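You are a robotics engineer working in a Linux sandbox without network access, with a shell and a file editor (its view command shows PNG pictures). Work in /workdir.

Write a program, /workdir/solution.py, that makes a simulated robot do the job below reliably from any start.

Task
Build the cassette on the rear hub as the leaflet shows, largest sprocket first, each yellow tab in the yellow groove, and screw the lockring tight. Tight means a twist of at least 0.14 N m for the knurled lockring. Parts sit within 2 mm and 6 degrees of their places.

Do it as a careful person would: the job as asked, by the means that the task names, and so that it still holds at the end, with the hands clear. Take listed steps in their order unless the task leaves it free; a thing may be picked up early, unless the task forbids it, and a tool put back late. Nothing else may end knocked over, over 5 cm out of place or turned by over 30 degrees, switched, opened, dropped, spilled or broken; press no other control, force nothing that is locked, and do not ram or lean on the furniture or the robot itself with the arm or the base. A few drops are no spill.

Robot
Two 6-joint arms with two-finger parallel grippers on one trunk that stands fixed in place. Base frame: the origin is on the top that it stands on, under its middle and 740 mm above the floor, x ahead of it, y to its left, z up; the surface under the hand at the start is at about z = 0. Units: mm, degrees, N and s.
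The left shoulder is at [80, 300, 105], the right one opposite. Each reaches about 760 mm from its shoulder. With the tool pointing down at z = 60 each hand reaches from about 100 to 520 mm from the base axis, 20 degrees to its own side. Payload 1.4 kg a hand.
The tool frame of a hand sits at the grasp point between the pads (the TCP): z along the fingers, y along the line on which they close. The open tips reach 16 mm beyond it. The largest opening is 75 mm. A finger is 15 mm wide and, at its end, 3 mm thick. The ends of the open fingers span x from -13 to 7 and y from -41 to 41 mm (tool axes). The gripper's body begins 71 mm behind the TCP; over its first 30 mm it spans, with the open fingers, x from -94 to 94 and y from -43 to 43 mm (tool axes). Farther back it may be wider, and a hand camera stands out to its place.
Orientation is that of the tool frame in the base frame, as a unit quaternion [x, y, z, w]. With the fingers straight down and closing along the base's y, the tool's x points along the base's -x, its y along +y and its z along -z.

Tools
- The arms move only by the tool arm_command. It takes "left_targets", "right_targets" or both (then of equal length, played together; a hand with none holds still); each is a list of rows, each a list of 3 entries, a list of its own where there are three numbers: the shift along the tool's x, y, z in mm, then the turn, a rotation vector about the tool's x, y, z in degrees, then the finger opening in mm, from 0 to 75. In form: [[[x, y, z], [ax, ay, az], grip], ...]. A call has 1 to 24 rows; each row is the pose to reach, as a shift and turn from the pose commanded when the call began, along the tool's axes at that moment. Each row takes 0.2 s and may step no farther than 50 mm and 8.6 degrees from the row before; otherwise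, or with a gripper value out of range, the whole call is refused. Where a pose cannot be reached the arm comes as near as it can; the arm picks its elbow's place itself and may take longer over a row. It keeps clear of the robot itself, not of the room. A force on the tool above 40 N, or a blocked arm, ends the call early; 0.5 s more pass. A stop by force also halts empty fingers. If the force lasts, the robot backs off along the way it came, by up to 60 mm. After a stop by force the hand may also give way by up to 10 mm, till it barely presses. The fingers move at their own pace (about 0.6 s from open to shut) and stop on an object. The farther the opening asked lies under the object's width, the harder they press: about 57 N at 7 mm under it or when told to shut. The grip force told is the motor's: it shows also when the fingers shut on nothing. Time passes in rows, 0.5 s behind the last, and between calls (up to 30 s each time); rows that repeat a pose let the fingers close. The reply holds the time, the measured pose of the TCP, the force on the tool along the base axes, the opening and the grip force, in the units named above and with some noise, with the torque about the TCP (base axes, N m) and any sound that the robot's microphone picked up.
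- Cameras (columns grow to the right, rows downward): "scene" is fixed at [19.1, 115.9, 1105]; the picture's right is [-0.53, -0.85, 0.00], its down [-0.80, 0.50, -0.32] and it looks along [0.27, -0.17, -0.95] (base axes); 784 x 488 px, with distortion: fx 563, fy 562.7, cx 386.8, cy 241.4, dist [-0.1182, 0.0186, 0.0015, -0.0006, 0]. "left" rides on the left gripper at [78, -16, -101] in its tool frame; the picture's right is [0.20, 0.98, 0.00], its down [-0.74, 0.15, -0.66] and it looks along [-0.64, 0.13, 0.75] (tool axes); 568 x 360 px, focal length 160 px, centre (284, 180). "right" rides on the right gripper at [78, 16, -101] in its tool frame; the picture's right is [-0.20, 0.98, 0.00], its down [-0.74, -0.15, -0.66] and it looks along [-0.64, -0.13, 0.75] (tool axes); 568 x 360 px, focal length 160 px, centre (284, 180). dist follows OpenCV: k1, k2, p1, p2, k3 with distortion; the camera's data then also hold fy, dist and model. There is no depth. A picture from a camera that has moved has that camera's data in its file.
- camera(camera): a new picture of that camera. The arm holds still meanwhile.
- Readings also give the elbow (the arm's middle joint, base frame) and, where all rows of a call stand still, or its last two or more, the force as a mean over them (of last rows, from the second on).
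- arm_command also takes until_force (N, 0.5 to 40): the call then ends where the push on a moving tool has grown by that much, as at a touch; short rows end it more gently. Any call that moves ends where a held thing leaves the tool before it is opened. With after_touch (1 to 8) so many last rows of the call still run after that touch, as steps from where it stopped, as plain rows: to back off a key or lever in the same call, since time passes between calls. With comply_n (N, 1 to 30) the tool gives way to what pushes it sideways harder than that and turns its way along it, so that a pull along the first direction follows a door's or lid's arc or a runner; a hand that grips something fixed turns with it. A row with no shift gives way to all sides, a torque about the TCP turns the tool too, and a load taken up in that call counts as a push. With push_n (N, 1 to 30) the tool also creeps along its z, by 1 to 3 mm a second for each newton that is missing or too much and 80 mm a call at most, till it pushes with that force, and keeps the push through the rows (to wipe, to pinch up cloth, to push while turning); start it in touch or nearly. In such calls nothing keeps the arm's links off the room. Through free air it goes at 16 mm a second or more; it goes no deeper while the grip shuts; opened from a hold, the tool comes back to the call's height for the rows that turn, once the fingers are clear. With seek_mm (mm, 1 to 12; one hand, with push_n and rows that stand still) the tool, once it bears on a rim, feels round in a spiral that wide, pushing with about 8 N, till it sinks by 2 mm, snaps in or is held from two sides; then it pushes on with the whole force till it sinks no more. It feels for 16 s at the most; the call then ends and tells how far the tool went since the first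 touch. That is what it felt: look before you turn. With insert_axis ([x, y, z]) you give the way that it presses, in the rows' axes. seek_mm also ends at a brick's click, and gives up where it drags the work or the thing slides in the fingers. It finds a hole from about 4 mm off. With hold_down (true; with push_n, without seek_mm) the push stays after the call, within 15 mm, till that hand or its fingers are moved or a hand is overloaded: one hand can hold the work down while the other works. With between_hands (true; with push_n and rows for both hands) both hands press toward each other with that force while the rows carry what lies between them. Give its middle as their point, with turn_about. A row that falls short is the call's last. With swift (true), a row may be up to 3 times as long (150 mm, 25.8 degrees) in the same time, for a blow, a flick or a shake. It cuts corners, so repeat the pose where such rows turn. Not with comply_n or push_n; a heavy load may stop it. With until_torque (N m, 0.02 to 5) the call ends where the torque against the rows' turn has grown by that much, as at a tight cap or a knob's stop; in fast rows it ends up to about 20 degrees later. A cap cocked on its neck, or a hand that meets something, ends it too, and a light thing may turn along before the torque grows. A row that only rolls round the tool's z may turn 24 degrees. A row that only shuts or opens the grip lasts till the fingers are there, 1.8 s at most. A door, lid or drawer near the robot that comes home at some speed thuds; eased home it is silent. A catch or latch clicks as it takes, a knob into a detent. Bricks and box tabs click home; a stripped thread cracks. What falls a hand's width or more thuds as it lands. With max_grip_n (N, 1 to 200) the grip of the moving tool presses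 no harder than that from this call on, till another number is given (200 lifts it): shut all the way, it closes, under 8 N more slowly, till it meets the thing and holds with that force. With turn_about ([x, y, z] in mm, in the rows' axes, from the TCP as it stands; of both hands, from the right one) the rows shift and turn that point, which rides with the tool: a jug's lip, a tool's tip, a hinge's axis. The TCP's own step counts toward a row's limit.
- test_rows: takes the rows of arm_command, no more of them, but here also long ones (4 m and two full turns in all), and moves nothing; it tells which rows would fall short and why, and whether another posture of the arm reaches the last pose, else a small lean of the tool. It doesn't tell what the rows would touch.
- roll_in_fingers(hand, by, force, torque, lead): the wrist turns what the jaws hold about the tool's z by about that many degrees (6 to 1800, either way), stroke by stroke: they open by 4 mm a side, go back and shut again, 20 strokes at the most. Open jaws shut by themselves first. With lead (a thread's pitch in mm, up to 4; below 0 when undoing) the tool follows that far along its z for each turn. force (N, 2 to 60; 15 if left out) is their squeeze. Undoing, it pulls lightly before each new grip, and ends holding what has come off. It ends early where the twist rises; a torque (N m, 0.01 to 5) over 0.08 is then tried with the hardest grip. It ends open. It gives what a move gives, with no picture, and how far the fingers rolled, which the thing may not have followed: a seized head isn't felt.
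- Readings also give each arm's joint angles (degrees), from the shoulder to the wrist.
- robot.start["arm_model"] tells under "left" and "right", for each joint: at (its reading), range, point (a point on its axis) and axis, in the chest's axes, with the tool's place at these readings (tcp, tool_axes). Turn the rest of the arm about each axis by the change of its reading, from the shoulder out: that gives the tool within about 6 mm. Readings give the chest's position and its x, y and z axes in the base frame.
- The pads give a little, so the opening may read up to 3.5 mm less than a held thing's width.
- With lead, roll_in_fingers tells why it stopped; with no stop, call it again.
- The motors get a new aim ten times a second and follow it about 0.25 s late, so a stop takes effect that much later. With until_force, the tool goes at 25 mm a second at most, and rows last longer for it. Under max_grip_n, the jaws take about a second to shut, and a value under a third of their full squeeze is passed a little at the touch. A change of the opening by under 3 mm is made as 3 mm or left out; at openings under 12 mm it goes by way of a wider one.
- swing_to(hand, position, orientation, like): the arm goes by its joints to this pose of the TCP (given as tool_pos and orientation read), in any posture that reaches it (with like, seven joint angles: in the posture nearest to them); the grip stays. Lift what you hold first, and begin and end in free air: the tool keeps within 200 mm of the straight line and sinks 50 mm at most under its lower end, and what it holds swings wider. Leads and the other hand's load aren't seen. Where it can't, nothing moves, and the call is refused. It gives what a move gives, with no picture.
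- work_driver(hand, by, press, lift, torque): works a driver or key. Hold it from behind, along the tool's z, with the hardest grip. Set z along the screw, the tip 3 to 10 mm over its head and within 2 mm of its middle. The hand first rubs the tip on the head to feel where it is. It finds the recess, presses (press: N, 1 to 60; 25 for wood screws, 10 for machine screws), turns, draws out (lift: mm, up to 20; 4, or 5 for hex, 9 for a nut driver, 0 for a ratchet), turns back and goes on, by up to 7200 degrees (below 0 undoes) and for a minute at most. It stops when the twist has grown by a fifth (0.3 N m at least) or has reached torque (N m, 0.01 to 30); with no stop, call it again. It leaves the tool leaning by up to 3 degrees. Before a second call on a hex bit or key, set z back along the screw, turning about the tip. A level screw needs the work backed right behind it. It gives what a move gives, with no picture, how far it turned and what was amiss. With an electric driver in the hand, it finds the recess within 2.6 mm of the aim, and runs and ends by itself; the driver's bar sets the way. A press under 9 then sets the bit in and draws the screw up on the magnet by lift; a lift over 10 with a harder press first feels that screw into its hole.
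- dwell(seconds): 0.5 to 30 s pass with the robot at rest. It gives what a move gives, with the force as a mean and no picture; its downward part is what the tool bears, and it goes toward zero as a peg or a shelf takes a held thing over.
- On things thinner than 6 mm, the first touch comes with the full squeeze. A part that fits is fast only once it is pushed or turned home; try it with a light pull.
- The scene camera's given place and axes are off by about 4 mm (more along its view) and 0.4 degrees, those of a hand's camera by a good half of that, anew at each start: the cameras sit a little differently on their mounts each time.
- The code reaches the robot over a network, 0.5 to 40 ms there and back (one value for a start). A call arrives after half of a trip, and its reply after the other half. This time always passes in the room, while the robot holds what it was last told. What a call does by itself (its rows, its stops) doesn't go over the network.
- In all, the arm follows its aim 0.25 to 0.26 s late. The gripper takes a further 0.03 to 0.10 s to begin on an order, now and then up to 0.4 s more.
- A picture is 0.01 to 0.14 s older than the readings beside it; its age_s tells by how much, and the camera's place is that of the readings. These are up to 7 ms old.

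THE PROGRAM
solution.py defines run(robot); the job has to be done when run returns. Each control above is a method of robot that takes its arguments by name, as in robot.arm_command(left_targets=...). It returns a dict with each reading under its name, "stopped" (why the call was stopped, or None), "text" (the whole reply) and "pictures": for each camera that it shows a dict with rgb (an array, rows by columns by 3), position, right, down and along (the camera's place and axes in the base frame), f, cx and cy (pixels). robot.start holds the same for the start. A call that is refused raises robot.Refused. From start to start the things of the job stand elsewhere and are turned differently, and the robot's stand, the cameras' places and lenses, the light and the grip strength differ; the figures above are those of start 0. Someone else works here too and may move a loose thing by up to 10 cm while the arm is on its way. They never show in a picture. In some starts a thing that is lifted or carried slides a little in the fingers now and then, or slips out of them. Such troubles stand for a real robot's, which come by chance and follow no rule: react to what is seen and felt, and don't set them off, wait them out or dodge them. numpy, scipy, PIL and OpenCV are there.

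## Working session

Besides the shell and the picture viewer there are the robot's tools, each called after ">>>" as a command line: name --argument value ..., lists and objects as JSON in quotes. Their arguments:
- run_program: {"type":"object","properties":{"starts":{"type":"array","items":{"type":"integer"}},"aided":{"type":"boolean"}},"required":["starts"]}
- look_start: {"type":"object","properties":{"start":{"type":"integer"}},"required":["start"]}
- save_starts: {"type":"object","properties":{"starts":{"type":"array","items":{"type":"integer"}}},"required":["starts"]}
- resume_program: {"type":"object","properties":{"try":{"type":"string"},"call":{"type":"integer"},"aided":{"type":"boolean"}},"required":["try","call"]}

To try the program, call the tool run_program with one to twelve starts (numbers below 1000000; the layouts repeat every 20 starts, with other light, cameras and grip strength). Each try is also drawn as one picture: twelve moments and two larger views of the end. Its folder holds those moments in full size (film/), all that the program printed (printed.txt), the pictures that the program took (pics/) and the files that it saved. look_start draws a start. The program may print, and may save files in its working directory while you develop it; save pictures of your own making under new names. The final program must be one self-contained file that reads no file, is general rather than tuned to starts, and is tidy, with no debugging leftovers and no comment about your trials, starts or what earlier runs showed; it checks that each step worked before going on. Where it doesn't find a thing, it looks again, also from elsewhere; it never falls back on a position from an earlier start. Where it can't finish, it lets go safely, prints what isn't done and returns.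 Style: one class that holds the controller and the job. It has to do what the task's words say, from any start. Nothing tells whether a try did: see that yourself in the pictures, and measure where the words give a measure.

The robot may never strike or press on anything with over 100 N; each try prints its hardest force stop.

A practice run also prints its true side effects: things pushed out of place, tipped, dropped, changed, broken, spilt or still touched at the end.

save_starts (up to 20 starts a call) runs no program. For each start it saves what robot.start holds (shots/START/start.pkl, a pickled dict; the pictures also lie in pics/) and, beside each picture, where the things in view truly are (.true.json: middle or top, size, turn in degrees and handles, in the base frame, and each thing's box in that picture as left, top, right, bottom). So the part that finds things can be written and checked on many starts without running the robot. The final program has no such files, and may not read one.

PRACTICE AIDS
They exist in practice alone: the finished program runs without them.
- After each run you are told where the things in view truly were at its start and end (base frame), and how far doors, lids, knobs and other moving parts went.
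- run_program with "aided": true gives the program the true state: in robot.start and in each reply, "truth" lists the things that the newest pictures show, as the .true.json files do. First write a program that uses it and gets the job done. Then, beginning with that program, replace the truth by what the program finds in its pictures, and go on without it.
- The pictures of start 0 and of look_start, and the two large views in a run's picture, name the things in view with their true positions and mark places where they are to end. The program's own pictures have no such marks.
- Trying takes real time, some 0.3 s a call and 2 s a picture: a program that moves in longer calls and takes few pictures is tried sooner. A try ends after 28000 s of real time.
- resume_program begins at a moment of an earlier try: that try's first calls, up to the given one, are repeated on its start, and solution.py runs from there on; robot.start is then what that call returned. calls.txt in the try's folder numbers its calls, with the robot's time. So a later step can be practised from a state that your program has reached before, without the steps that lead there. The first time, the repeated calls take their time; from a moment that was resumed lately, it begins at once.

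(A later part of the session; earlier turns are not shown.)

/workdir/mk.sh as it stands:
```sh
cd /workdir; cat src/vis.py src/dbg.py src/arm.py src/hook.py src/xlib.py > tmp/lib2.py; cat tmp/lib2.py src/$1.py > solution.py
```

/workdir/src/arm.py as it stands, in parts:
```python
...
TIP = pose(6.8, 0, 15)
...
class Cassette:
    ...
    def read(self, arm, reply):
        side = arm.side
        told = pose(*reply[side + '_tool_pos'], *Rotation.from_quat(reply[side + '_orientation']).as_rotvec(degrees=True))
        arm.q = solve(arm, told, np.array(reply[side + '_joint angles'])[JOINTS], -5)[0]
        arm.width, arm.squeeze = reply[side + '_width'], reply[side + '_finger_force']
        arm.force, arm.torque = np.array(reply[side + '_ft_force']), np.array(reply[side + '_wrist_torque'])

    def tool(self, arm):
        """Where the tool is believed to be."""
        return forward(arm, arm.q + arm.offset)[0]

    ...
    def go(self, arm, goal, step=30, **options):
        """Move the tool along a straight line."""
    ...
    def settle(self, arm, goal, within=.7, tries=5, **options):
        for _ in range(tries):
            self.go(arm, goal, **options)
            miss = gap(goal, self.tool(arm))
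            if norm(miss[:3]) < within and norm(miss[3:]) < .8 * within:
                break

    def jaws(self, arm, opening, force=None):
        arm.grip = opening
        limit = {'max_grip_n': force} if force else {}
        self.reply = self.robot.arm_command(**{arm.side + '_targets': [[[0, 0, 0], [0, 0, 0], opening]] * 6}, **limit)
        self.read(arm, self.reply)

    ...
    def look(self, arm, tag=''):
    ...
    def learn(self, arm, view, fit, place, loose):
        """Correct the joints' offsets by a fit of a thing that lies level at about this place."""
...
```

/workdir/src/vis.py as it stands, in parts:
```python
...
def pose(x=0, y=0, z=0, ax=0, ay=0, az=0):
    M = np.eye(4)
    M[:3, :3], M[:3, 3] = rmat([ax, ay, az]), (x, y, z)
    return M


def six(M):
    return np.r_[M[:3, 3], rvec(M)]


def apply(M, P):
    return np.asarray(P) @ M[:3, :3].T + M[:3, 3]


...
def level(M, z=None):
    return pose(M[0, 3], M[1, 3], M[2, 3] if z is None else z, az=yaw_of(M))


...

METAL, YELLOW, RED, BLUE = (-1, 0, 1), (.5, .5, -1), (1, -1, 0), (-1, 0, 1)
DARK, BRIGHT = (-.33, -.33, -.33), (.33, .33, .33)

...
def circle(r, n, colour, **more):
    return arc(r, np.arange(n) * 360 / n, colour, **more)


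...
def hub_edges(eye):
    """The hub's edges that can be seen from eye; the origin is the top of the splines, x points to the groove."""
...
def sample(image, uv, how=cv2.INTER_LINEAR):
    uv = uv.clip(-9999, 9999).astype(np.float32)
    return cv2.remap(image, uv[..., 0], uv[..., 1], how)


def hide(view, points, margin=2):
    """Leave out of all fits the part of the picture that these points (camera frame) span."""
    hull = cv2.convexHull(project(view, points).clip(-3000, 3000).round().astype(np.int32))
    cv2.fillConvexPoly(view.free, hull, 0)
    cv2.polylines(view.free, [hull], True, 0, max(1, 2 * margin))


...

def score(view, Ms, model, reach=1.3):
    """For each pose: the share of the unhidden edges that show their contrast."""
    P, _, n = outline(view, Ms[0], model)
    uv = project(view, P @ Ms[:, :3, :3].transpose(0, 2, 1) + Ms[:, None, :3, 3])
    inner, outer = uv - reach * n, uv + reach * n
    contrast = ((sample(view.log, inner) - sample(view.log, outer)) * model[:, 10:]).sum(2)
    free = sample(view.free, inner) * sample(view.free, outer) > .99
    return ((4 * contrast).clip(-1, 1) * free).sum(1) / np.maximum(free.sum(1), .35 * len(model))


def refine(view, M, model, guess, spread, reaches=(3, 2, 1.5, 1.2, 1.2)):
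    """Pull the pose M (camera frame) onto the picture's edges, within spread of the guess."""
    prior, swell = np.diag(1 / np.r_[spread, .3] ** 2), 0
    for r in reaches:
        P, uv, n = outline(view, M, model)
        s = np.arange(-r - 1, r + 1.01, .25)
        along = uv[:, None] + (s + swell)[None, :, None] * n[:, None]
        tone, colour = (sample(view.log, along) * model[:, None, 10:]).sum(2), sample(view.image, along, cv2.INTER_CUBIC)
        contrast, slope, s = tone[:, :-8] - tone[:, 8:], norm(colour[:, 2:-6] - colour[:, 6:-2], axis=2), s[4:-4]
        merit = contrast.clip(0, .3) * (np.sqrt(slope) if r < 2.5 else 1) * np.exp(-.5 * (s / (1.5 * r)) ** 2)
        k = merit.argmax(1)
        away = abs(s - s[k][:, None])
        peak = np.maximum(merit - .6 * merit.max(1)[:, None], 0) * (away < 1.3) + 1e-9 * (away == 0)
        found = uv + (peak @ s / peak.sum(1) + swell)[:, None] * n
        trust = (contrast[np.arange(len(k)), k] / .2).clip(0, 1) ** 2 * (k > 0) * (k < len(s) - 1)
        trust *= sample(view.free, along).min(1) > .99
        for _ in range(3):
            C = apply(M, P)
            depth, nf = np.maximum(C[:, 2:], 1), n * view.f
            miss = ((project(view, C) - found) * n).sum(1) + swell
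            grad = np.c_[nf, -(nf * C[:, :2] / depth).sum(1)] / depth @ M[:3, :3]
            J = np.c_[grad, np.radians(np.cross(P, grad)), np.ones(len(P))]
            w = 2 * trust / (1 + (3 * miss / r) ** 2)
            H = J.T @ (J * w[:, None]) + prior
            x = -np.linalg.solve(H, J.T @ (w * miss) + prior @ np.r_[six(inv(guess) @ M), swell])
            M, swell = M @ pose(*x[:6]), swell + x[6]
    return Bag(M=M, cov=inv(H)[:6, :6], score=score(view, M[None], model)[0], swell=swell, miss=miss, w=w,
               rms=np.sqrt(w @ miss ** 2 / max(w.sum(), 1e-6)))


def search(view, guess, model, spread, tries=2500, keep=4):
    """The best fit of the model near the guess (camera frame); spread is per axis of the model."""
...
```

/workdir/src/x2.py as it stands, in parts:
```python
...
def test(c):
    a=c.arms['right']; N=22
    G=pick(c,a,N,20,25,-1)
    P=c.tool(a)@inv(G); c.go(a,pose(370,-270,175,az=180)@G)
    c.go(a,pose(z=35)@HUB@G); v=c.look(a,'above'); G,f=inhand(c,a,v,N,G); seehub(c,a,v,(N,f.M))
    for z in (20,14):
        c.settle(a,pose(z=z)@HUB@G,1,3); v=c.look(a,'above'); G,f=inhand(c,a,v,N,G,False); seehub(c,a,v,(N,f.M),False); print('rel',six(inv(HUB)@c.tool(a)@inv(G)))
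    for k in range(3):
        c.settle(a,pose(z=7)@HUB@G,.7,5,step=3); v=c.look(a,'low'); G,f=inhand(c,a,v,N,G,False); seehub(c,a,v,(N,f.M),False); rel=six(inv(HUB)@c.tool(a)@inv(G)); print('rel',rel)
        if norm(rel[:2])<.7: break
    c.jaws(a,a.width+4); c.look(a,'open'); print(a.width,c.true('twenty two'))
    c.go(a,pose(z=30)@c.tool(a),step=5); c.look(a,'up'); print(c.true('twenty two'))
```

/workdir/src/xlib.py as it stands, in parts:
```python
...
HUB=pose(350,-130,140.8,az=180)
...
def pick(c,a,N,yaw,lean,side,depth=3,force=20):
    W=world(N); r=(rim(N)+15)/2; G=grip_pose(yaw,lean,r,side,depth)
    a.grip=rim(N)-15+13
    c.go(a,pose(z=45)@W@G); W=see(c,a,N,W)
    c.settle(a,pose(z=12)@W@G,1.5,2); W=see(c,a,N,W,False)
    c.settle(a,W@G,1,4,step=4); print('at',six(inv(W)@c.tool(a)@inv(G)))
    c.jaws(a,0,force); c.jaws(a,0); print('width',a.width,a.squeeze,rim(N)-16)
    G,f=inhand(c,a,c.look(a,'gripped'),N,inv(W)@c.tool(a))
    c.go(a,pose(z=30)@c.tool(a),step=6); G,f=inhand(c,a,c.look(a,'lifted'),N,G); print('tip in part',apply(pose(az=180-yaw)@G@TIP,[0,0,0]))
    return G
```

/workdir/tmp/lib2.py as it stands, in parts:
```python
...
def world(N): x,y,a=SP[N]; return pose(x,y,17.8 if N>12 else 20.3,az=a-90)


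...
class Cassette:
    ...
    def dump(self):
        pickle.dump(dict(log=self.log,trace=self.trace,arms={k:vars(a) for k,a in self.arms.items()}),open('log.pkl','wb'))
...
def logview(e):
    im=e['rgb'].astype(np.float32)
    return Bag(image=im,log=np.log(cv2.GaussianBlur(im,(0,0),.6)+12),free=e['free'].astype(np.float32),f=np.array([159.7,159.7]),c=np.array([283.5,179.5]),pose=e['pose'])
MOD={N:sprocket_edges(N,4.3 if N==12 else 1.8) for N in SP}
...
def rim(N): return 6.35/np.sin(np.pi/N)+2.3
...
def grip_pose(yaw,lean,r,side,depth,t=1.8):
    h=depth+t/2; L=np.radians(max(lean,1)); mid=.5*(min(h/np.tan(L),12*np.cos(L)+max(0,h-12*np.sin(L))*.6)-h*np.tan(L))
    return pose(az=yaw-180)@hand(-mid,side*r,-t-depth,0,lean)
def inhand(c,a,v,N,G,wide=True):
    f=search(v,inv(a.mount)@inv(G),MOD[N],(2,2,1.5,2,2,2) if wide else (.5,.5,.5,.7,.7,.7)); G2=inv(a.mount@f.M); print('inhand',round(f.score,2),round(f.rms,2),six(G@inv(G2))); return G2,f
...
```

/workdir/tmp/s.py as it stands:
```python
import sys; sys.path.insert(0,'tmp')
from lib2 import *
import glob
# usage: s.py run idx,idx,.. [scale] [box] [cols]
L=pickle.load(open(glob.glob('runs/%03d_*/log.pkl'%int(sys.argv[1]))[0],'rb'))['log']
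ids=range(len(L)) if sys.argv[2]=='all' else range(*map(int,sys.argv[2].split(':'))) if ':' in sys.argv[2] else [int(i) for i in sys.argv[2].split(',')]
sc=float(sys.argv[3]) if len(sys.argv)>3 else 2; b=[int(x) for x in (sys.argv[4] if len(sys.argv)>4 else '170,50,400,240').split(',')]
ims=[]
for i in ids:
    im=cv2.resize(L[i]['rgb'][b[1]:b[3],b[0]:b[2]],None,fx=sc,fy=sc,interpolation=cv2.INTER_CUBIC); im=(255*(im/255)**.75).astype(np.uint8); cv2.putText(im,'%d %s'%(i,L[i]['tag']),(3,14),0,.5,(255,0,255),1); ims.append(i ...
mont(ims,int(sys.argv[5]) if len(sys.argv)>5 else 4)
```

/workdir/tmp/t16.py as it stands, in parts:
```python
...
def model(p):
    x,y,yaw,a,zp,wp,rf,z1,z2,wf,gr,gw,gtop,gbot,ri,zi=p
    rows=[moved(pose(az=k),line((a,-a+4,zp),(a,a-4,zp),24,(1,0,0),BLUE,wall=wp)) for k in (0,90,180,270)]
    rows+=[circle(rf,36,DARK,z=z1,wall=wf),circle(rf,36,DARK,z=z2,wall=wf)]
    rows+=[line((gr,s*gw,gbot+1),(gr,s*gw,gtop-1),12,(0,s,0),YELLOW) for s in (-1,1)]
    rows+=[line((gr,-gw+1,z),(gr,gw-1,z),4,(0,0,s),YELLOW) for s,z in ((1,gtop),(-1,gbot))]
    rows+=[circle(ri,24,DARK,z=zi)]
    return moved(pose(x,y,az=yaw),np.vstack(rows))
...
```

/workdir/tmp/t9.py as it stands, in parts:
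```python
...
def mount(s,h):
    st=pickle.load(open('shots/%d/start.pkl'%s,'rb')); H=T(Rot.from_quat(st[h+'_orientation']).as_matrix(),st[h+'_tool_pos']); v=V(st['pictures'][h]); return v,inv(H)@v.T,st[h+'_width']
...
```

View /workdir/tmp/a.png

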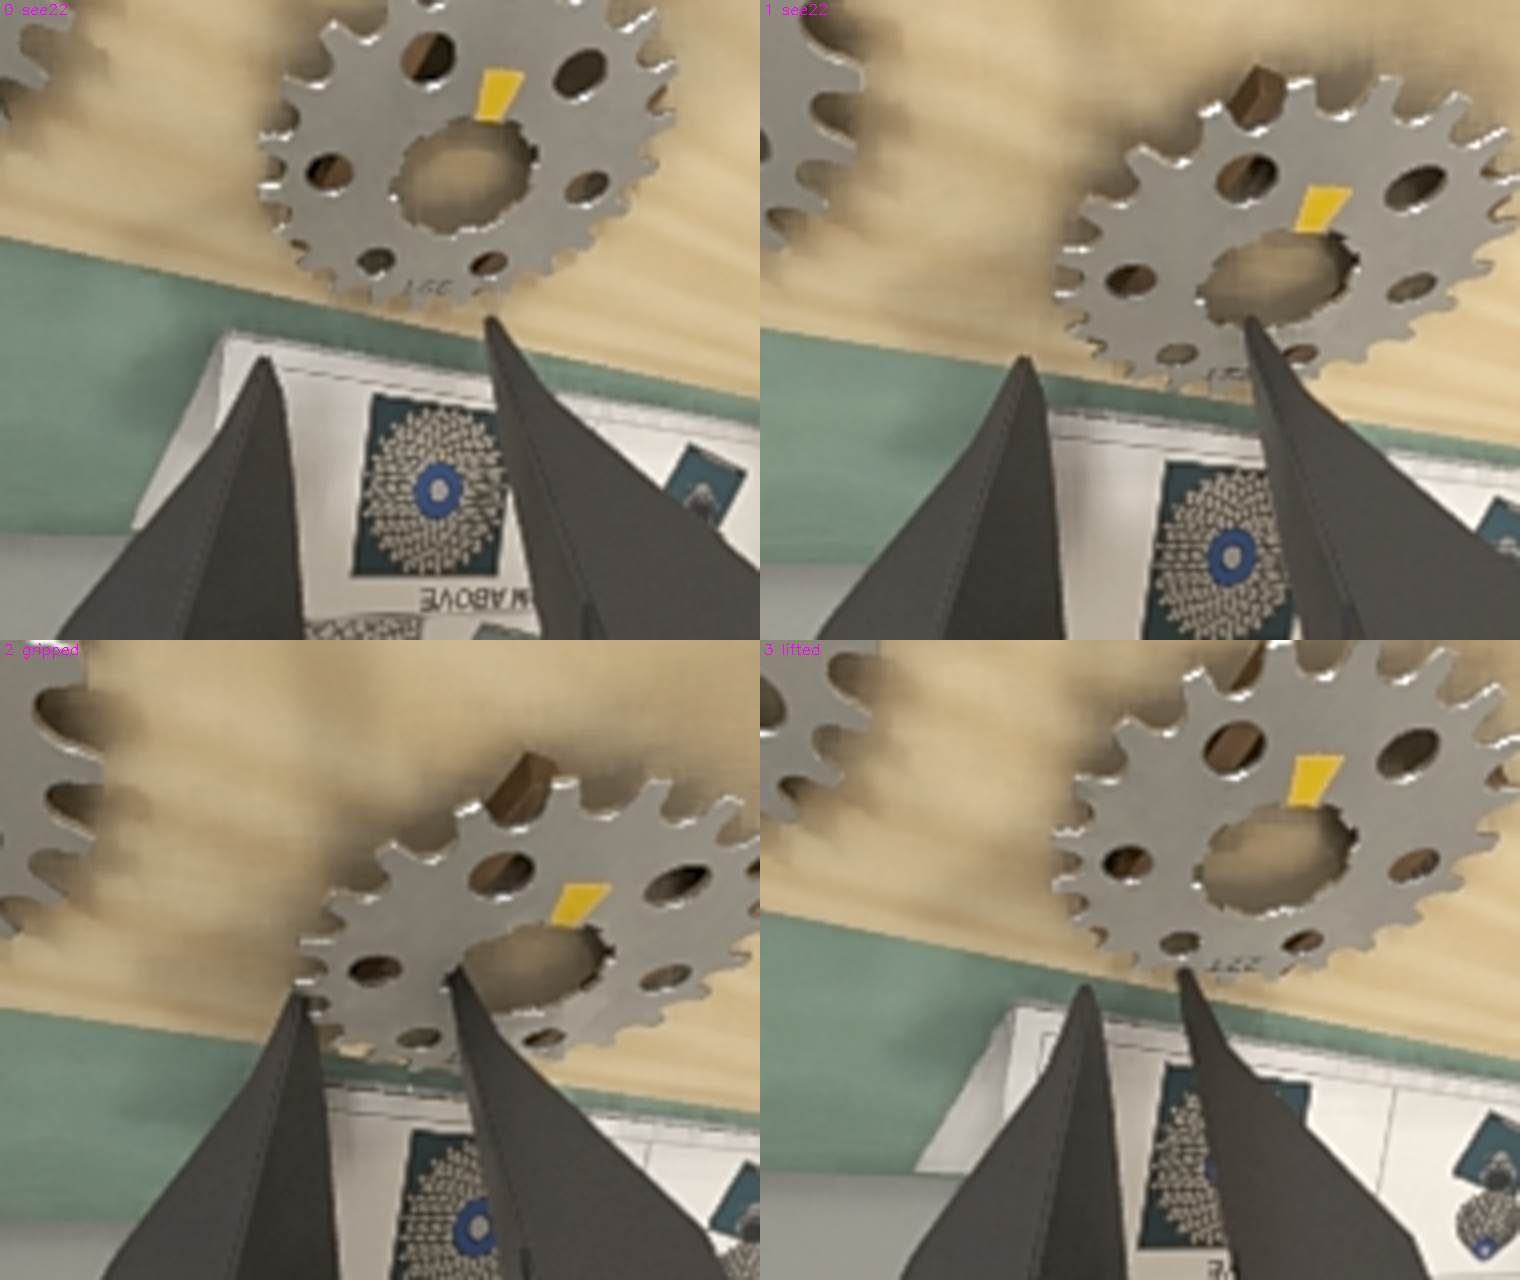

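```bash
cd /workdir; cat > src/x3.py <<'E'
def run(robot):
    c=Cassette(robot)
    try: test(c)
    finally: c.dump()
def test(c):
    a=c.arms['right']; N=22; W=world(N)
    for lean,depth,force in [(25,6,200),(25,3,200),(25,6,20),(5,3,20),(5,6,200)]:
        print('---',lean,depth,force)
        r=(rim(N)+15)/2; G=grip_pose(0,lean,r,-1,depth); a.grip=rim(N)-15+13
        c.go(a,pose(z=20)@W@G); v=c.look(a); f=search(v,inv(v.pose)@W,MOD[N],(8,8,4,1.5,1.5,5),tries=10000); W=level(c.learn(a,v,f,W,(10,10)),17.8)
        c.settle(a,W@G,1,4,step=4)
        c.jaws(a,0,force); c.jaws(a,0); print('width',a.width,a.squeeze)
        G,f=inhand(c,a,c.look(a,'gripped'),N,inv(W)@c.tool(a)); print('tip in part',apply(pose(az=180)@G@TIP,[0,0,0])); H=c.tool(a); G0=G
        for z in (4,9,20):
            c.go(a,pose(z=z)@H,step=2); v=c.look(a,'z%d'%z)
            f=max((search(v,inv(v.pose)@X,MOD[N],(2,2,3,5,5,3)) for X in (W,c.tool(a)@inv(G))),key=lambda f:f.score); G=inv(a.mount@f.M)
            print(z,round(f.score,2),'tool dz',round(c.tool(a)[2,3]-H[2,3],1),'part',six(inv(W)@v.pose@f.M),'w',a.width,a.squeeze)
        c.go(a,pose(z=2 if a.width>25 else 20)@H,step=3,free=False); c.jaws(a,45); c.go(a,pose(z=20)@H,step=5)
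E
sh mk.sh x3
```

```text
(no output)
```

>>> run_program --starts '[0]' --aided true

```text
start 0: the program ran to its end; ended at 96 s after 86 calls; force stops 0; side effects: none; picture: runs/010_start0/film.png
truly, at the start (base frame, mm): twenty eight tooth sprocket middle [425.0, 185.0, 17.0], turned -82.0 degrees; cassette spacer middle [226.0, 94.0, 17.0], turned -90.0 degrees; twenty six tooth sprocket middle [428.0, -448.0, 17.0], turned -104.0 degrees; cassette spacer middle [226.0, 19.0, 17.0], turned -90.0 degrees; twenty four tooth sprocket middle [435.0, 40.0, 17.0], turned -85.0 degrees; cassette spacer middle [226.0, -56.0, 17.0], turned -90.0 degrees; twenty two tooth sprocket middle [438.0, -310.0, 17.0], turned -73.0 degrees; cassette spacer middle [226.0, -131.0, 17.0], turned -90.0 degrees; twenty tooth sprocket middle [285.0, 200.0, 17.0], turned -99.0 degrees; cassette spacer middle [226.0, -206.0, 17.0], turned -90.0 degrees; eighteen tooth sprocket middle [295.0, -465.0, 17.0], turned -78.0 degrees; cassette spacer middle [226.0, -281.0, 17.0], turned -90.0 degrees; sixteen tooth sprocket middle [310.0, 85.0, 17.0], turned -96.0 degrees; cassette spacer middle [226.0, -356.0, 17.0], turned -90.0 degrees; fourteen tooth sprocket middle [320.0, -358.0, 17.0], turned -106.0 degrees; twelve tooth sprocket middle [320.0, -8.0, 18.0], turned -80.0 degrees
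truly, at the end (base frame, mm): twenty eight tooth sprocket middle [425.0, 185.0, 17.0], turned -82.0 degrees; cassette spacer middle [226.0, 94.0, 17.0], turned -90.0 degrees; twenty six tooth sprocket middle [428.0, -448.0, 17.0], turned -104.0 degrees; cassette spacer middle [226.0, 19.0, 17.0], turned -90.0 degrees; twenty four tooth sprocket middle [435.0, 40.0, 17.0], turned -85.0 degrees; cassette spacer middle [226.0, -56.0, 17.0], turned -90.0 degrees; twenty two tooth sprocket middle [434.0, -309.0, 17.0], turned -72.0 degrees; cassette spacer middle [226.0, -131.0, 17.0], turned -90.0 degrees; twenty tooth sprocket middle [285.0, 200.0, 17.0], turned -99.0 degrees; cassette spacer middle [226.0, -206.0, 17.0], turned -90.0 degrees; cassette spacer middle [226.0, -281.0, 17.0], turned -90.0 degrees; sixteen tooth sprocket middle [310.0, 85.0, 17.0], turned -96.0 degrees; cassette spacer middle [226.0, -356.0, 17.0], turned -90.0 degrees; fourteen tooth sprocket middle [320.0, -358.0, 17.0], turned -106.0 degrees; twelve tooth sprocket middle [320.0, -8.0, 18.0], turned -80.0 degrees; knurled lockring middle [329.0, -265.0, 15.0], turned 87.0 degrees
--- 25 6 200
width 30.0 57.0
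inhand 0.7 0.26 [0.13 1.57 0.44 0.14 0.43 0.27]
tip in part [ -4.81 -30.33  -8.64]
4 0.7 tool dz 0.5 part [ 2.48  0.43  1.   -0.01  0.    0.29] w 30.0 56.7
9 0.63 tool dz 6.2 part [ 1.6   0.5   6.48  0.21 -0.02  0.59] w 30.0 56.3
20 0.51 tool dz 18.5 part [ 1.85  2.01 18.87  0.51  0.7  -0.42] w 29.6 56.7
--- 25 3 200
width 29.6 56.5
inhand 0.71 0.24 [-1.28  0.45 -0.39  0.33  0.54 -1.23]
tip in part [ -4.57 -30.36  -6.84]
4 0.72 tool dz 1.4 part [ 0.86 -0.92  0.9   0.04 -0.01 -1.15] w 29.6 55.8
9 0.63 tool dz 8.5 part [-0.05 -0.35  8.18  0.07  0.28 -1.64] w 29.6 56.2
20 0.53 tool dz 18.4 part [-1.59 -0.69 18.17  0.3   0.96 -1.29] w 29.6 56.0
--- 25 6 20
width 30.4 16.1
inhand 0.7 0.24 [ 2.52 -1.53 -0.04  0.1   0.01  2.13]
tip in part [ -5.91 -30.25  -7.24]
4 0.68 tool dz 3.9 part [ 4.48 -2.08  3.7   0.06 -0.37  1.94] w 30.4 16.3
9 0.61 tool dz 8.7 part [ 2.44 -1.64  8.26  0.53 -0.21  1.81] w 30.4 17.0
20 0.53 tool dz 19.3 part [ 2.53 -1.62 19.63 -0.02  1.19  2.24] w 30.4 16.6
--- 5 3 20
width 30.0 16.6
inhand 0.88 0.22 [-0.47 -0.09  1.01  0.05  0.11 -1.41]
tip in part [ -6.21 -30.54  -5.03]
4 0.85 tool dz 3.8 part [-0.13 -0.26  4.73 -0.1  -0.18 -1.46] w 30.0 16.3
9 0.81 tool dz 9.1 part [-0.94  0.81  9.81  0.07  0.08 -1.44] w 30.0 16.8
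20 0.76 tool dz 18.2 part [-1.04 -1.11 19.    0.05 -0.1  -1.6 ] w 30.0 16.6
--- 5 6 200
width 30.8 57.4
inhand 0.87 0.21 [-2.08  0.5   0.88  0.22 -0.08 -1.48]
tip in part [ -7.43 -30.21  -8.74]
4 0.86 tool dz 2.8 part [-1.75  0.03  3.7   0.11 -0.23 -1.56] w 30.8 57.0
9 0.82 tool dz 7.2 part [-1.57  0.48  7.9   0.25 -0.16 -1.5 ] w 30.8 57.0
20 0.76 tool dz 19.0 part [-2.92 -0.4  19.63 -0.08  0.06 -1.19] w 30.8 56.9
```

```bash
cd /workdir; sed -i 's/G=pick(c,a,N,20,25,-1)/G=pick(c,a,N,10,20,-1,3.5,200)/' src/x2.py; sh mk.sh x2
```

```text
(no output)
```

>>> run_program --starts '[0]' --aided true

```text
start 0: the program ran to its end; ended at 31 s after 33 calls; force stops 0; side effects: none; picture: runs/011_start0/film.png
truly, at the start (base frame, mm): twenty eight tooth sprocket middle [425.0, 185.0, 17.0], turned -82.0 degrees; cassette spacer middle [226.0, 94.0, 17.0], turned -90.0 degrees; twenty six tooth sprocket middle [428.0, -448.0, 17.0], turned -104.0 degrees; cassette spacer middle [226.0, 19.0, 17.0], turned -90.0 degrees; twenty four tooth sprocket middle [435.0, 40.0, 17.0], turned -85.0 degrees; cassette spacer middle [226.0, -56.0, 17.0], turned -90.0 degrees; twenty two tooth sprocket middle [438.0, -310.0, 17.0], turned -73.0 degrees; cassette spacer middle [226.0, -131.0, 17.0], turned -90.0 degrees; twenty tooth sprocket middle [285.0, 200.0, 17.0], turned -99.0 degrees; cassette spacer middle [226.0, -206.0, 17.0], turned -90.0 degrees; eighteen tooth sprocket middle [295.0, -465.0, 17.0], turned -78.0 degrees; cassette spacer middle [226.0, -281.0, 17.0], turned -90.0 degrees; sixteen tooth sprocket middle [310.0, 85.0, 17.0], turned -96.0 degrees; cassette spacer middle [226.0, -356.0, 17.0], turned -90.0 degrees; fourteen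 tooth sprocket middle [320.0, -358.0, 17.0], turned -106.0 degrees; twelve tooth sprocket middle [320.0, -8.0, 18.0], turned -80.0 degrees
truly, at the end (base frame, mm): twenty eight tooth sprocket middle [425.0, 185.0, 17.0], turned -82.0 degrees; cassette spacer middle [226.0, 94.0, 17.0], turned -90.0 degrees; twenty six tooth sprocket middle [428.0, -448.0, 17.0], turned -104.0 degrees; cassette spacer middle [226.0, 19.0, 17.0], turned -90.0 degrees; twenty four tooth sprocket middle [435.0, 40.0, 17.0], turned -85.0 degrees; cassette spacer middle [226.0, -56.0, 17.0], turned -90.0 degrees; twenty two tooth sprocket middle [354.0, -131.0, 138.0], turned -82.0 degrees; cassette spacer middle [226.0, -131.0, 17.0], turned -90.0 degrees; twenty tooth sprocket middle [285.0, 200.0, 17.0], turned -99.0 degrees; cassette spacer middle [226.0, -206.0, 17.0], turned -90.0 degrees; eighteen tooth sprocket middle [295.0, -465.0, 17.0], turned -78.0 degrees; cassette spacer middle [226.0, -281.0, 17.0], turned -90.0 degrees; sixteen tooth sprocket middle [310.0, 85.0, 17.0], turned -96.0 degrees; cassette spacer middle [226.0, -356.0, 17.0], turned -90.0 degrees; fourteen tooth sprocket middle [320.0, -358.0, 17.0], turned -106.0 degrees; twelve tooth sprocket middle [320.0, -8.0, 18.0], turned -80.0 degrees
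see 22 0.86 0.2 [-0.03  0.07  0.03 -0.07 -0.33 -0.18]
see 22 0.77 0.22 [ 0.13  0.38 -0.13  0.01 -0.01  0.15]
at [ 0.24  0.94 -0.66 -0.18  0.07 -0.12]
width 31.2 57.2 30.919381064159907
inhand 0.75 0.23 [0.98 1.11 0.64 0.44 0.48 0.24]
inhand 0.5 0.29 [ 0.32  0.31  0.38  0.21 -0.06 -0.47]
tip in part [ -3.65 -30.04  -6.64]
inhand 0.18 0.25 [ 1.    0.21 -0.89 -0.01 -0.14  0.44]
hub 1.0 0.18 [ 1.45  8.88  2.82  0.12 -0.17 -0.24] [0.86 0.47 1.14 0.16 0.27 0.26]
inhand 0.14 0.24 [-0.39 -0.06 -0.01 -0.15  0.9   0.15]
hub 0.99 0.18 [ 0.7   0.45  0.57 -0.13  0.24  0.03] [0.79 0.4  0.97 0.15 0.25 0.25]
rel [ 0.56  0.64 20.19 -0.07  1.05  0.16]
inhand 0.17 0.26 [-0.24 -0.18  0.11 -0.42  0.55  0.14]
hub 0.99 0.18 [ 0.09 -0.23 -0.65 -0.04  0.23 -0.09] [0.78 0.4  0.97 0.15 0.26 0.24]
rel [-2.19 -1.59 14.76 -0.54  0.77 -0.01]
inhand 0.18 0.27 [-0.1  -0.02  0.2  -0.15  0.6  -0.17]
hub 1.0 0.19 [ 0.38 -0.32 -0.06 -0.12  0.13 -0.12] [0.9  0.49 1.09 0.2  0.26 0.25]
rel [ 0.33 -0.39  7.04 -0.32  0.72  0.18]
35.0 [([354.0, -131.0, 138.0], -82.0, 34)]
[([354.0, -131.0, 138.0], -82.0, 34)]
```

```bash
cd /workdir; python tmp/s.py 11 4,6,7,8,9 3 180,20,390,220 3
```

```text
(no output)
```

View /workdir/tmp/a.png

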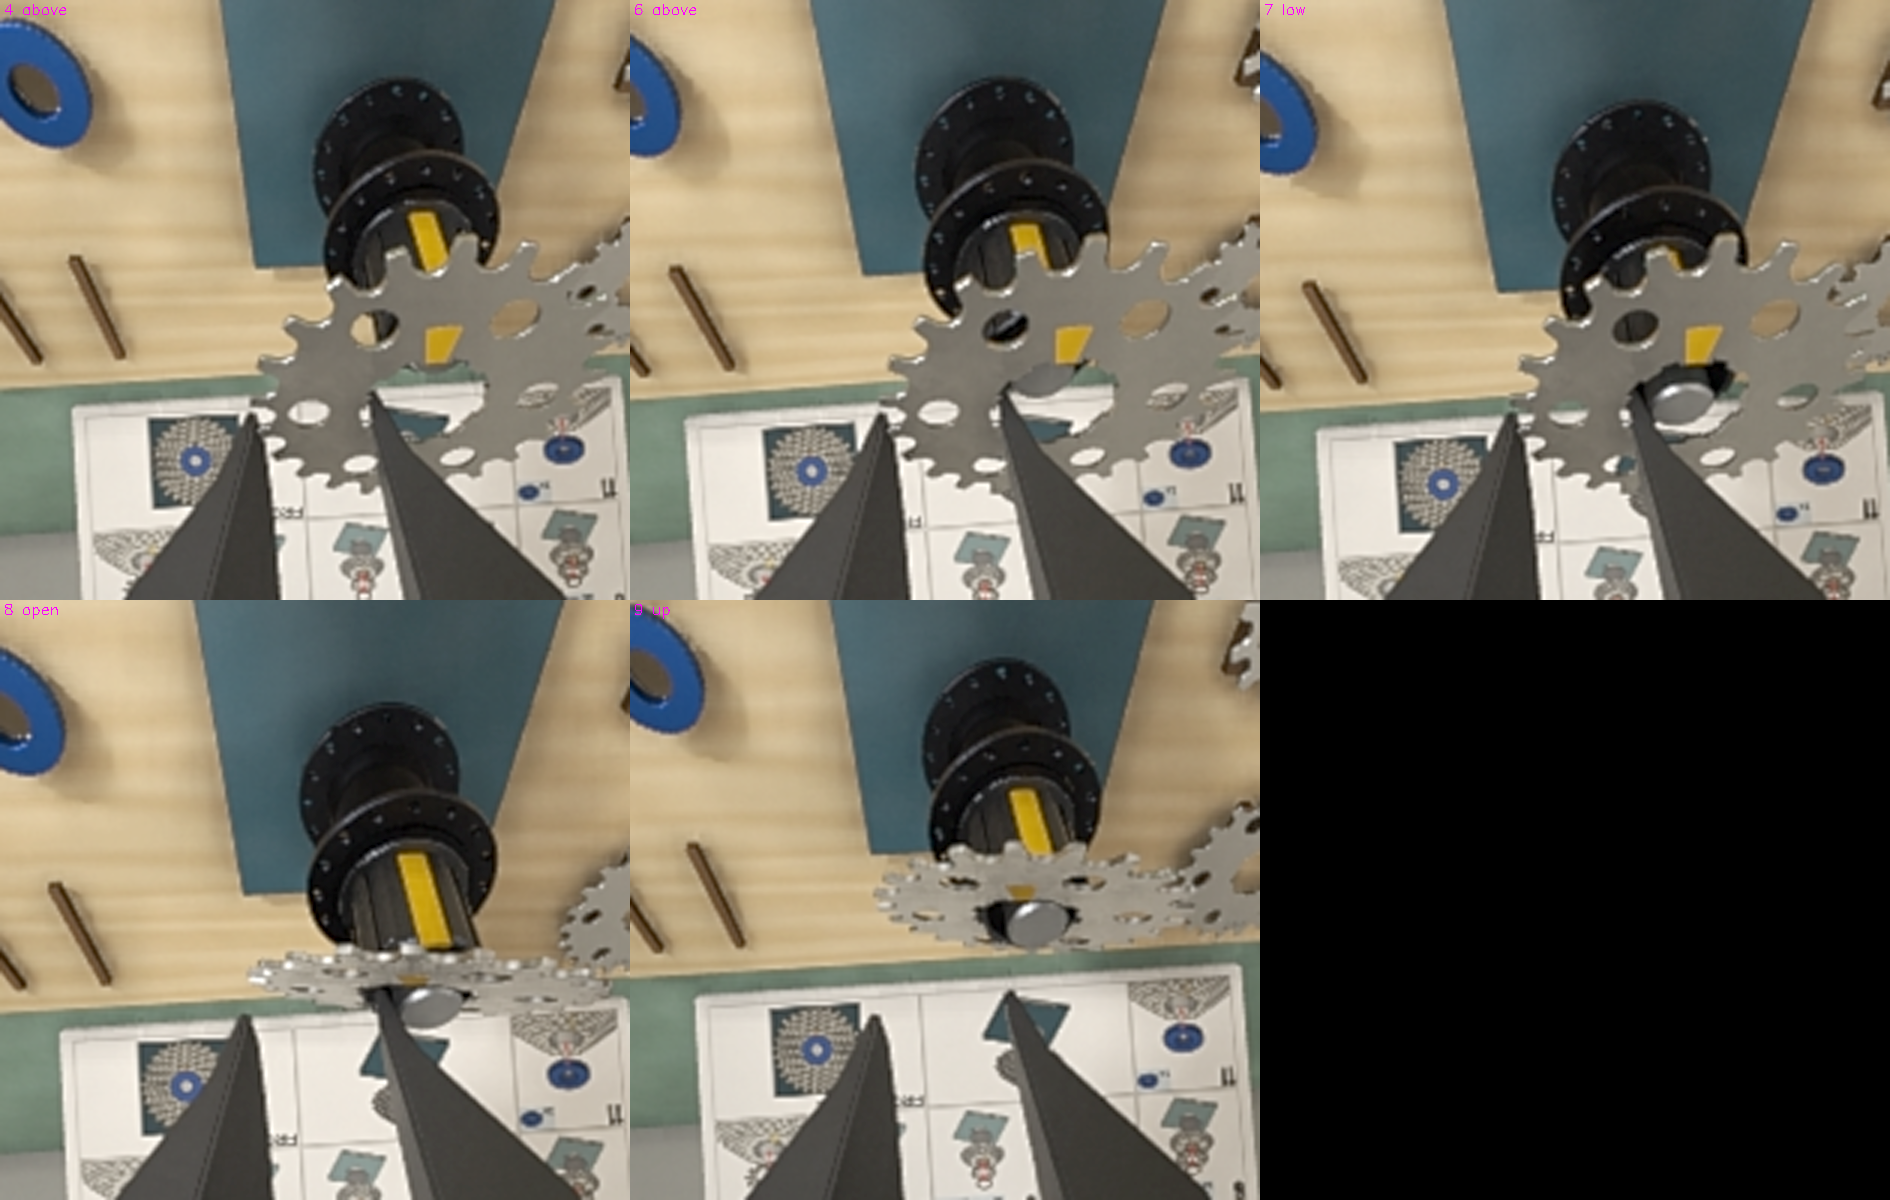

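```bash
cd /workdir; python - <<'E'
s=open('src/vis.py').read()
s=s.replace('''METAL, YELLOW, RED, BLUE = (-1, 0, 1), (.5, .5, -1), (1, -1, 0), (-1, 0, 1)
DARK, BRIGHT = (-.33, -.33, -.33), (.33, .33, .33)''','''METAL, YELLOW, RED, BLUE = (-1, 0, 1, .5), (.5, .5, -1, 0), (1, -1, 0, 0), (-1, 0, 1, 0)
DARK = (-.33, -.33, -.33, 0)''')
s=s.replace('''def score(''','''def contrast_of(step, model):
    """How much a step in log RGB across each edge looks like that edge."""
    return np.maximum((step * model[..., 10:13]).sum(-1), model[..., 13] * abs(step.mean(-1)) - (model[..., 13] == 0) - .03)


def score(''')
s=s.replace("contrast = ((sample(view.log, inner) - sample(view.log, outer)) * model[:, 10:]).sum(2)","contrast = contrast_of(sample(view.log, inner) - sample(view.log, outer), model)")
s=s.replace('''tone, colour = (sample(view.log, along) * model[:, None, 10:]).sum(2), sample(view.image, along, cv2.INTER_CUBIC)
        contrast, slope, s = tone[:, :-8] - tone[:, 8:], norm(colour[:, 2:-6] - colour[:, 6:-2], axis=2), s[4:-4]''','''tone, colour = sample(view.log, along), sample(view.image, along, cv2.INTER_CUBIC)
        contrast = contrast_of(tone[:, :-8] - tone[:, 8:], model[:, None])
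        slope, s = norm(colour[:, 2:-6] - colour[:, 6:-2], axis=2), s[4:-4]''')
open('src/vis.py','w').write(s)
s=open('src/xlib.py').read()
s=s.replace('''W=world(N); r=(rim(N)+15)/2; G=grip_pose(yaw,lean,r,side,depth)
    a.grip=rim(N)-15+13''','''W=world(N); r=(rim(N)+15)/2; G=grip_pose(yaw,lean,r,side,depth)
    a.grip=rim(N)-15+13 if side else 75''')
open('src/xlib.py','w').write(s)
E
cat > src/x4.py <<'E'
def run(robot):
    c=Cassette(robot)
    try: test(c)
    finally: c.dump()
def measure(c,a,N,G,tag,wide=False):
    v=c.look(a,tag); f=search(v,inv(a.mount)@inv(G),MOD[N],(.7,.7,.7,2,2,1),tries=800); G=inv(a.mount@f.M)
    hide(v,apply(f.M,circle(rim(N)+1,24,DARK)[:,:3])); M=inv(v.pose)@HUB
    h=search(v,M,hub_edges(inv(M)[:3,3]),(6,6,5,1,1,1.5) if wide else (1,1,1,.3,.3,.3),tries=3000 if wide else 500); c.learn(a,v,h,HUB,(.1,.1))
    return G,six(inv(HUB)@c.tool(a)@inv(G)),f.score
def test(c):
    a=c.arms['right']; N=14
    G=pick(c,a,N,10,15,0,3.5,200)
    c.go(a,pose(350,-290,175,az=180)@G)
    c.go(a,pose(z=35)@HUB@G); G,rel,s=measure(c,a,N,G,'above',True)
    c.go(a,pose(z=18)@HUB@G); G,rel,s=measure(c,a,N,G,'above',True)
    for dx,dy,yaw in [(0,0,0),(0,0,0),(1.5,0,0),(-1.5,0,0),(0,1.5,0),(0,-1.5,0),(3,0,0),(-3,0,0),(0,3,0),(0,0,3),(0,0,-3),(0,0,6),(0,0,-6),(0,0,12),(0,0,20),(0,0,-20),(0,0,40)]:
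        P=HUB@pose(dx,dy,az=yaw)
        c.go(a,pose(z=6)@P@G,step=3); G,rel,s=measure(c,a,N,G,'')
        c.settle(a,pose(z=4)@P@G,1,3,step=3); r0=six(inv(HUB)@c.tool(a)@inv(G)); F0=a.force
        c.go(a,pose(z=-7)@P@G,step=1,free=False); G2,rel,s=measure(c,a,N,G,'%g %g %g'%(dx,dy,yaw))
        print((dx,dy,yaw),'from',r0[[0,1,2,5]].round(1),'to',rel.round(1),'slip',six(G@inv(G2)).round(1),'F',(a.force-F0).round(0),round(s,2)); G=G2
        c.go(a,pose(z=7-rel[2])@c.tool(a),step=2,free=False)
E
sh mk.sh x4; python -c "import solution"
```

```text
(no output)
```

>>> run_program --starts '[0]' --aided true

```text
start 0: the program ran to its end; ended at 148 s after 154 calls; force stops 0; side effects: cog is still touched; picture: runs/012_start0/film.png
truly, at the start (base frame, mm): twenty eight tooth sprocket middle [425.0, 185.0, 17.0], turned -82.0 degrees; cassette spacer middle [226.0, 94.0, 17.0], turned -90.0 degrees; twenty six tooth sprocket middle [428.0, -448.0, 17.0], turned -104.0 degrees; cassette spacer middle [226.0, 19.0, 17.0], turned -90.0 degrees; twenty four tooth sprocket middle [435.0, 40.0, 17.0], turned -85.0 degrees; cassette spacer middle [226.0, -56.0, 17.0], turned -90.0 degrees; twenty two tooth sprocket middle [438.0, -310.0, 17.0], turned -73.0 degrees; cassette spacer middle [226.0, -131.0, 17.0], turned -90.0 degrees; twenty tooth sprocket middle [285.0, 200.0, 17.0], turned -99.0 degrees; cassette spacer middle [226.0, -206.0, 17.0], turned -90.0 degrees; eighteen tooth sprocket middle [295.0, -465.0, 17.0], turned -78.0 degrees; cassette spacer middle [226.0, -281.0, 17.0], turned -90.0 degrees; sixteen tooth sprocket middle [310.0, 85.0, 17.0], turned -96.0 degrees; cassette spacer middle [226.0, -356.0, 17.0],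 turned -90.0 degrees; fourteen tooth sprocket middle [320.0, -358.0, 17.0], turned -106.0 degrees; twelve tooth sprocket middle [320.0, -8.0, 18.0], turned -80.0 degrees
truly, at the end (base frame, mm): twenty eight tooth sprocket middle [425.0, 185.0, 17.0], turned -82.0 degrees; cassette spacer middle [226.0, 94.0, 17.0], turned -90.0 degrees; twenty six tooth sprocket middle [428.0, -448.0, 17.0], turned -104.0 degrees; cassette spacer middle [226.0, 19.0, 17.0], turned -90.0 degrees; twenty four tooth sprocket middle [435.0, 40.0, 17.0], turned -85.0 degrees; cassette spacer middle [226.0, -56.0, 17.0], turned -90.0 degrees; twenty two tooth sprocket middle [438.0, -310.0, 17.0], turned -73.0 degrees; cassette spacer middle [226.0, -131.0, 17.0], turned -90.0 degrees; twenty tooth sprocket middle [285.0, 200.0, 17.0], turned -99.0 degrees; cassette spacer middle [226.0, -206.0, 17.0], turned -90.0 degrees; eighteen tooth sprocket middle [295.0, -465.0, 17.0], turned -78.0 degrees; cassette spacer middle [226.0, -281.0, 17.0], turned -90.0 degrees; sixteen tooth sprocket middle [310.0, 85.0, 17.0], turned -96.0 degrees; cassette spacer middle [226.0, -356.0, 17.0], turned -90.0 degrees; fourteen tooth sprocket middle [351.0, -129.0, 145.0], turned -50.0 degrees; twelve tooth sprocket middle [320.0, -7.0, 18.0], turned -80.0 degrees
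8 -0.09 -0.22 -0.01 -0.49  0.02]
see 14 0.85 0.22 [-0.05  0.22  0.08 -0.   -0.07  0.15]
at [ 1.32  0.06  0.76 -0.06  0.21  0.08]
width 60.0 56.9 14.836640967211832
inhand 0.86 0.25 [ 0.63 -0.08  0.57 -0.83 -0.51 -0.15]
inhand 0.8 0.24 [ 0.75 -0.04  0.59 -0.37 -0.07  0.13]
tip in part [-5.94 -0.18 -5.75]
(0, 0, 0) from [ 1.  -0.3  2.5 -0.2] to [ 0.5 -0.   1.8 -0.6  0.1  0.2] slip [-0.3 -0.1 -0.3 -0.1 -1.   0.1] F [2. 1. 7.] 0.77
(0, 0, 0) from [-2.3  1.   4.8 -0.4] to [-0.3 -0.9  2.  -0.4 -0.4  0.4] slip [-0.3 -0.1 -0.1  0.3 -1.6 -0. ] F [2. 2. 4.] 0.76
(1.5, 0, 0) from [2.4 1.3 5.4 0.1] to [ 2.5 -1.2  1.3 -0.4  0.3  0. ] slip [-0.2  0.  -0.2  0.1  0.  -0.1] F [-2. -3.  6.] 0.76
(-1.5, 0, 0) from [-0.3 -1.   2.5  0. ] to [-0.1  0.8  1.7 -0.6  0.1 -0.1] slip [-0.3  0.  -0.2  0.1 -0.7 -0.2] F [2. 1. 7.] 0.81
(0, 1.5, 0) from [ 1.9  1.1  2.5 -0.4] to [ 1.8  2.1  2.  -0.7  1.  -0. ] slip [ 0.1 -0.   0.1 -0.2 -0.   0.1] F [2. 2. 4.] 0.79
(0, -1.5, 0) from [-0.5 -0.7  3.5 -0.3] to [ 0.1 -1.9  1.7 -0.2  0.6  0.3] slip [-0.4  0.  -0.4  0.2 -0.6  0. ] F [2. 2. 6.] 0.79
(3, 0, 0) from [1.9 0.5 4.3 0.1] to [ 4.7 -0.7  1.8 -0.8  1.4 -0.1] slip [-0.2 -0.  -0.2  0.2  0.3 -0. ] F [-1. -0.  3.] 0.77
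(-3, 0, 0) from [-3.9  1.4  3.8 -0. ] to [-2.   1.7  1.7 -0.2  0.4 -0.2] slip [ 0.   0.  -0.1  0.3 -0.5 -0.1] F [-2.  1.  2.] 0.79
(0, 3, 0) from [0.5 2.8 4.5 0.3] to [ 0.9  4.   2.4 -0.8  0.6 -0.4] slip [ 0.3 -0.   0.3  0.1 -0.3  0.1] F [-2.  0.  4.] 0.76
(0, 0, 3) from [0.1 0.5 3.  3.1] to [-0.2 -0.1  2.3  0.   0.4  2.6] slip [-0.2 -0.  -0.2  0.7 -0.9 -0.2] F [2. 2. 8.] 0.79
(0, 0, -3) from [-0.3  0.   7.5 -3.4] to [-0.8 -2.2  2.1 -1.   0.5 -2.5] slip [-0.3 -0.  -0.2 -0.3 -0.2  0.1] F [-1. -1.  8.] 0.75
(0, 0, 6) from [-1.3  1.   2.8  5.6] to [-1.5  1.   1.7 -0.1  0.2  6. ] slip [-0.2  0.1 -0.2  0.4 -1.2 -0. ] F [1. 1. 3.] 0.79
(0, 0, -6) from [-0.1  0.   1.9 -6.3] to [-0.1 -0.9  2.6 -0.9  0.5 -6. ] slip [ 0.4 -0.1  0.2 -0.1 -0.6  0.1] F [2. 2. 7.] 0.74
(0, 0, 12) from [-0.6  0.2  3.  12. ] to [-0.3 -0.3  2.2 -0.7  0.5 12.4] slip [-0.2 -0.1 -0.2 -0.1 -0.8  0.2] F [1. 1. 5.] 0.74
(0, 0, 20) from [ 1.   2.3  5.2 20.1] to [-0.7  0.9  1.5  0.2  0.  19.5] slip [-0.3  0.1 -0.2  0.3 -0.7 -0.1] F [-1. -2.  7.] 0.67
(0, 0, -20) from [  0.2  -0.7   6.3 -20.1] to [ -0.3  -0.2   1.9  -0.8   0.6 -19.7] slip [-0.4  0.  -0.3 -0.2 -0.1 -0. ] F [-1.  1.  3.] 0.75
(0, 0, 40) from [ 0.1  2.3  6.1 40.1] to [ 0.2  0.9  0.   0.4  0.1 39.5] slip [-0.2  0.1 -0.4  0.3 -0.5 -0.3] F [-2. -3.  9.] 0.58
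```

```bash
cd /workdir; cat > tmp/t18.py <<'E'
import sys; sys.path.insert(0,'tmp')
from lib2 import *
L=pickle.load(open('runs/012_start0/log.pkl','rb'))['log']; N=14; D=[]
for e in L[6:]:
    t=e['truth']; t=t['things'] if isinstance(t,dict) else t; t=[x for x in t if x['name'].startswith('fourteen')]
    if not t: continue
    t=t[0]; W=pose(*t['centre'],az=t['yaw']-90)@pose(z=.9); v=logview(e)
    f=search(v,inv(v.pose)@W,MOD[N],(1.5,1.5,1.5,1,1,1),tries=1000); hide(v,apply(f.M,circle(rim(N)+1,24,DARK)[:,:3])); M=inv(v.pose)@HUB
    h=search(v,M,hub_edges(inv(M)[:3,3]),(1,1,1,.3,.3,.3),tries=500); d=six(inv(h.M)@f.M)-six(inv(HUB)@W); D.append(d)
D=np.array(D); print(len(D),D.mean(0),D.std(0)); print(t)
E
python tmp/t18.py; python tmp/s.py 12 7,13,25,39 6 230,90,350,200 4
```

```text
34 [ 1.62  0.08 -0.28 -0.18  0.35  0.01] [0.67 0.46 0.56 0.43 0.39 0.3 ]
{'name': 'fourteen tooth sprocket', 'centre': [350.0, -131.0, 141.0], 'size': [61.0, 61.0, 2.0], 'yaw': -50.0, 'tilt': 1, 'foot_top_z': [140.0, 143.0]}
```

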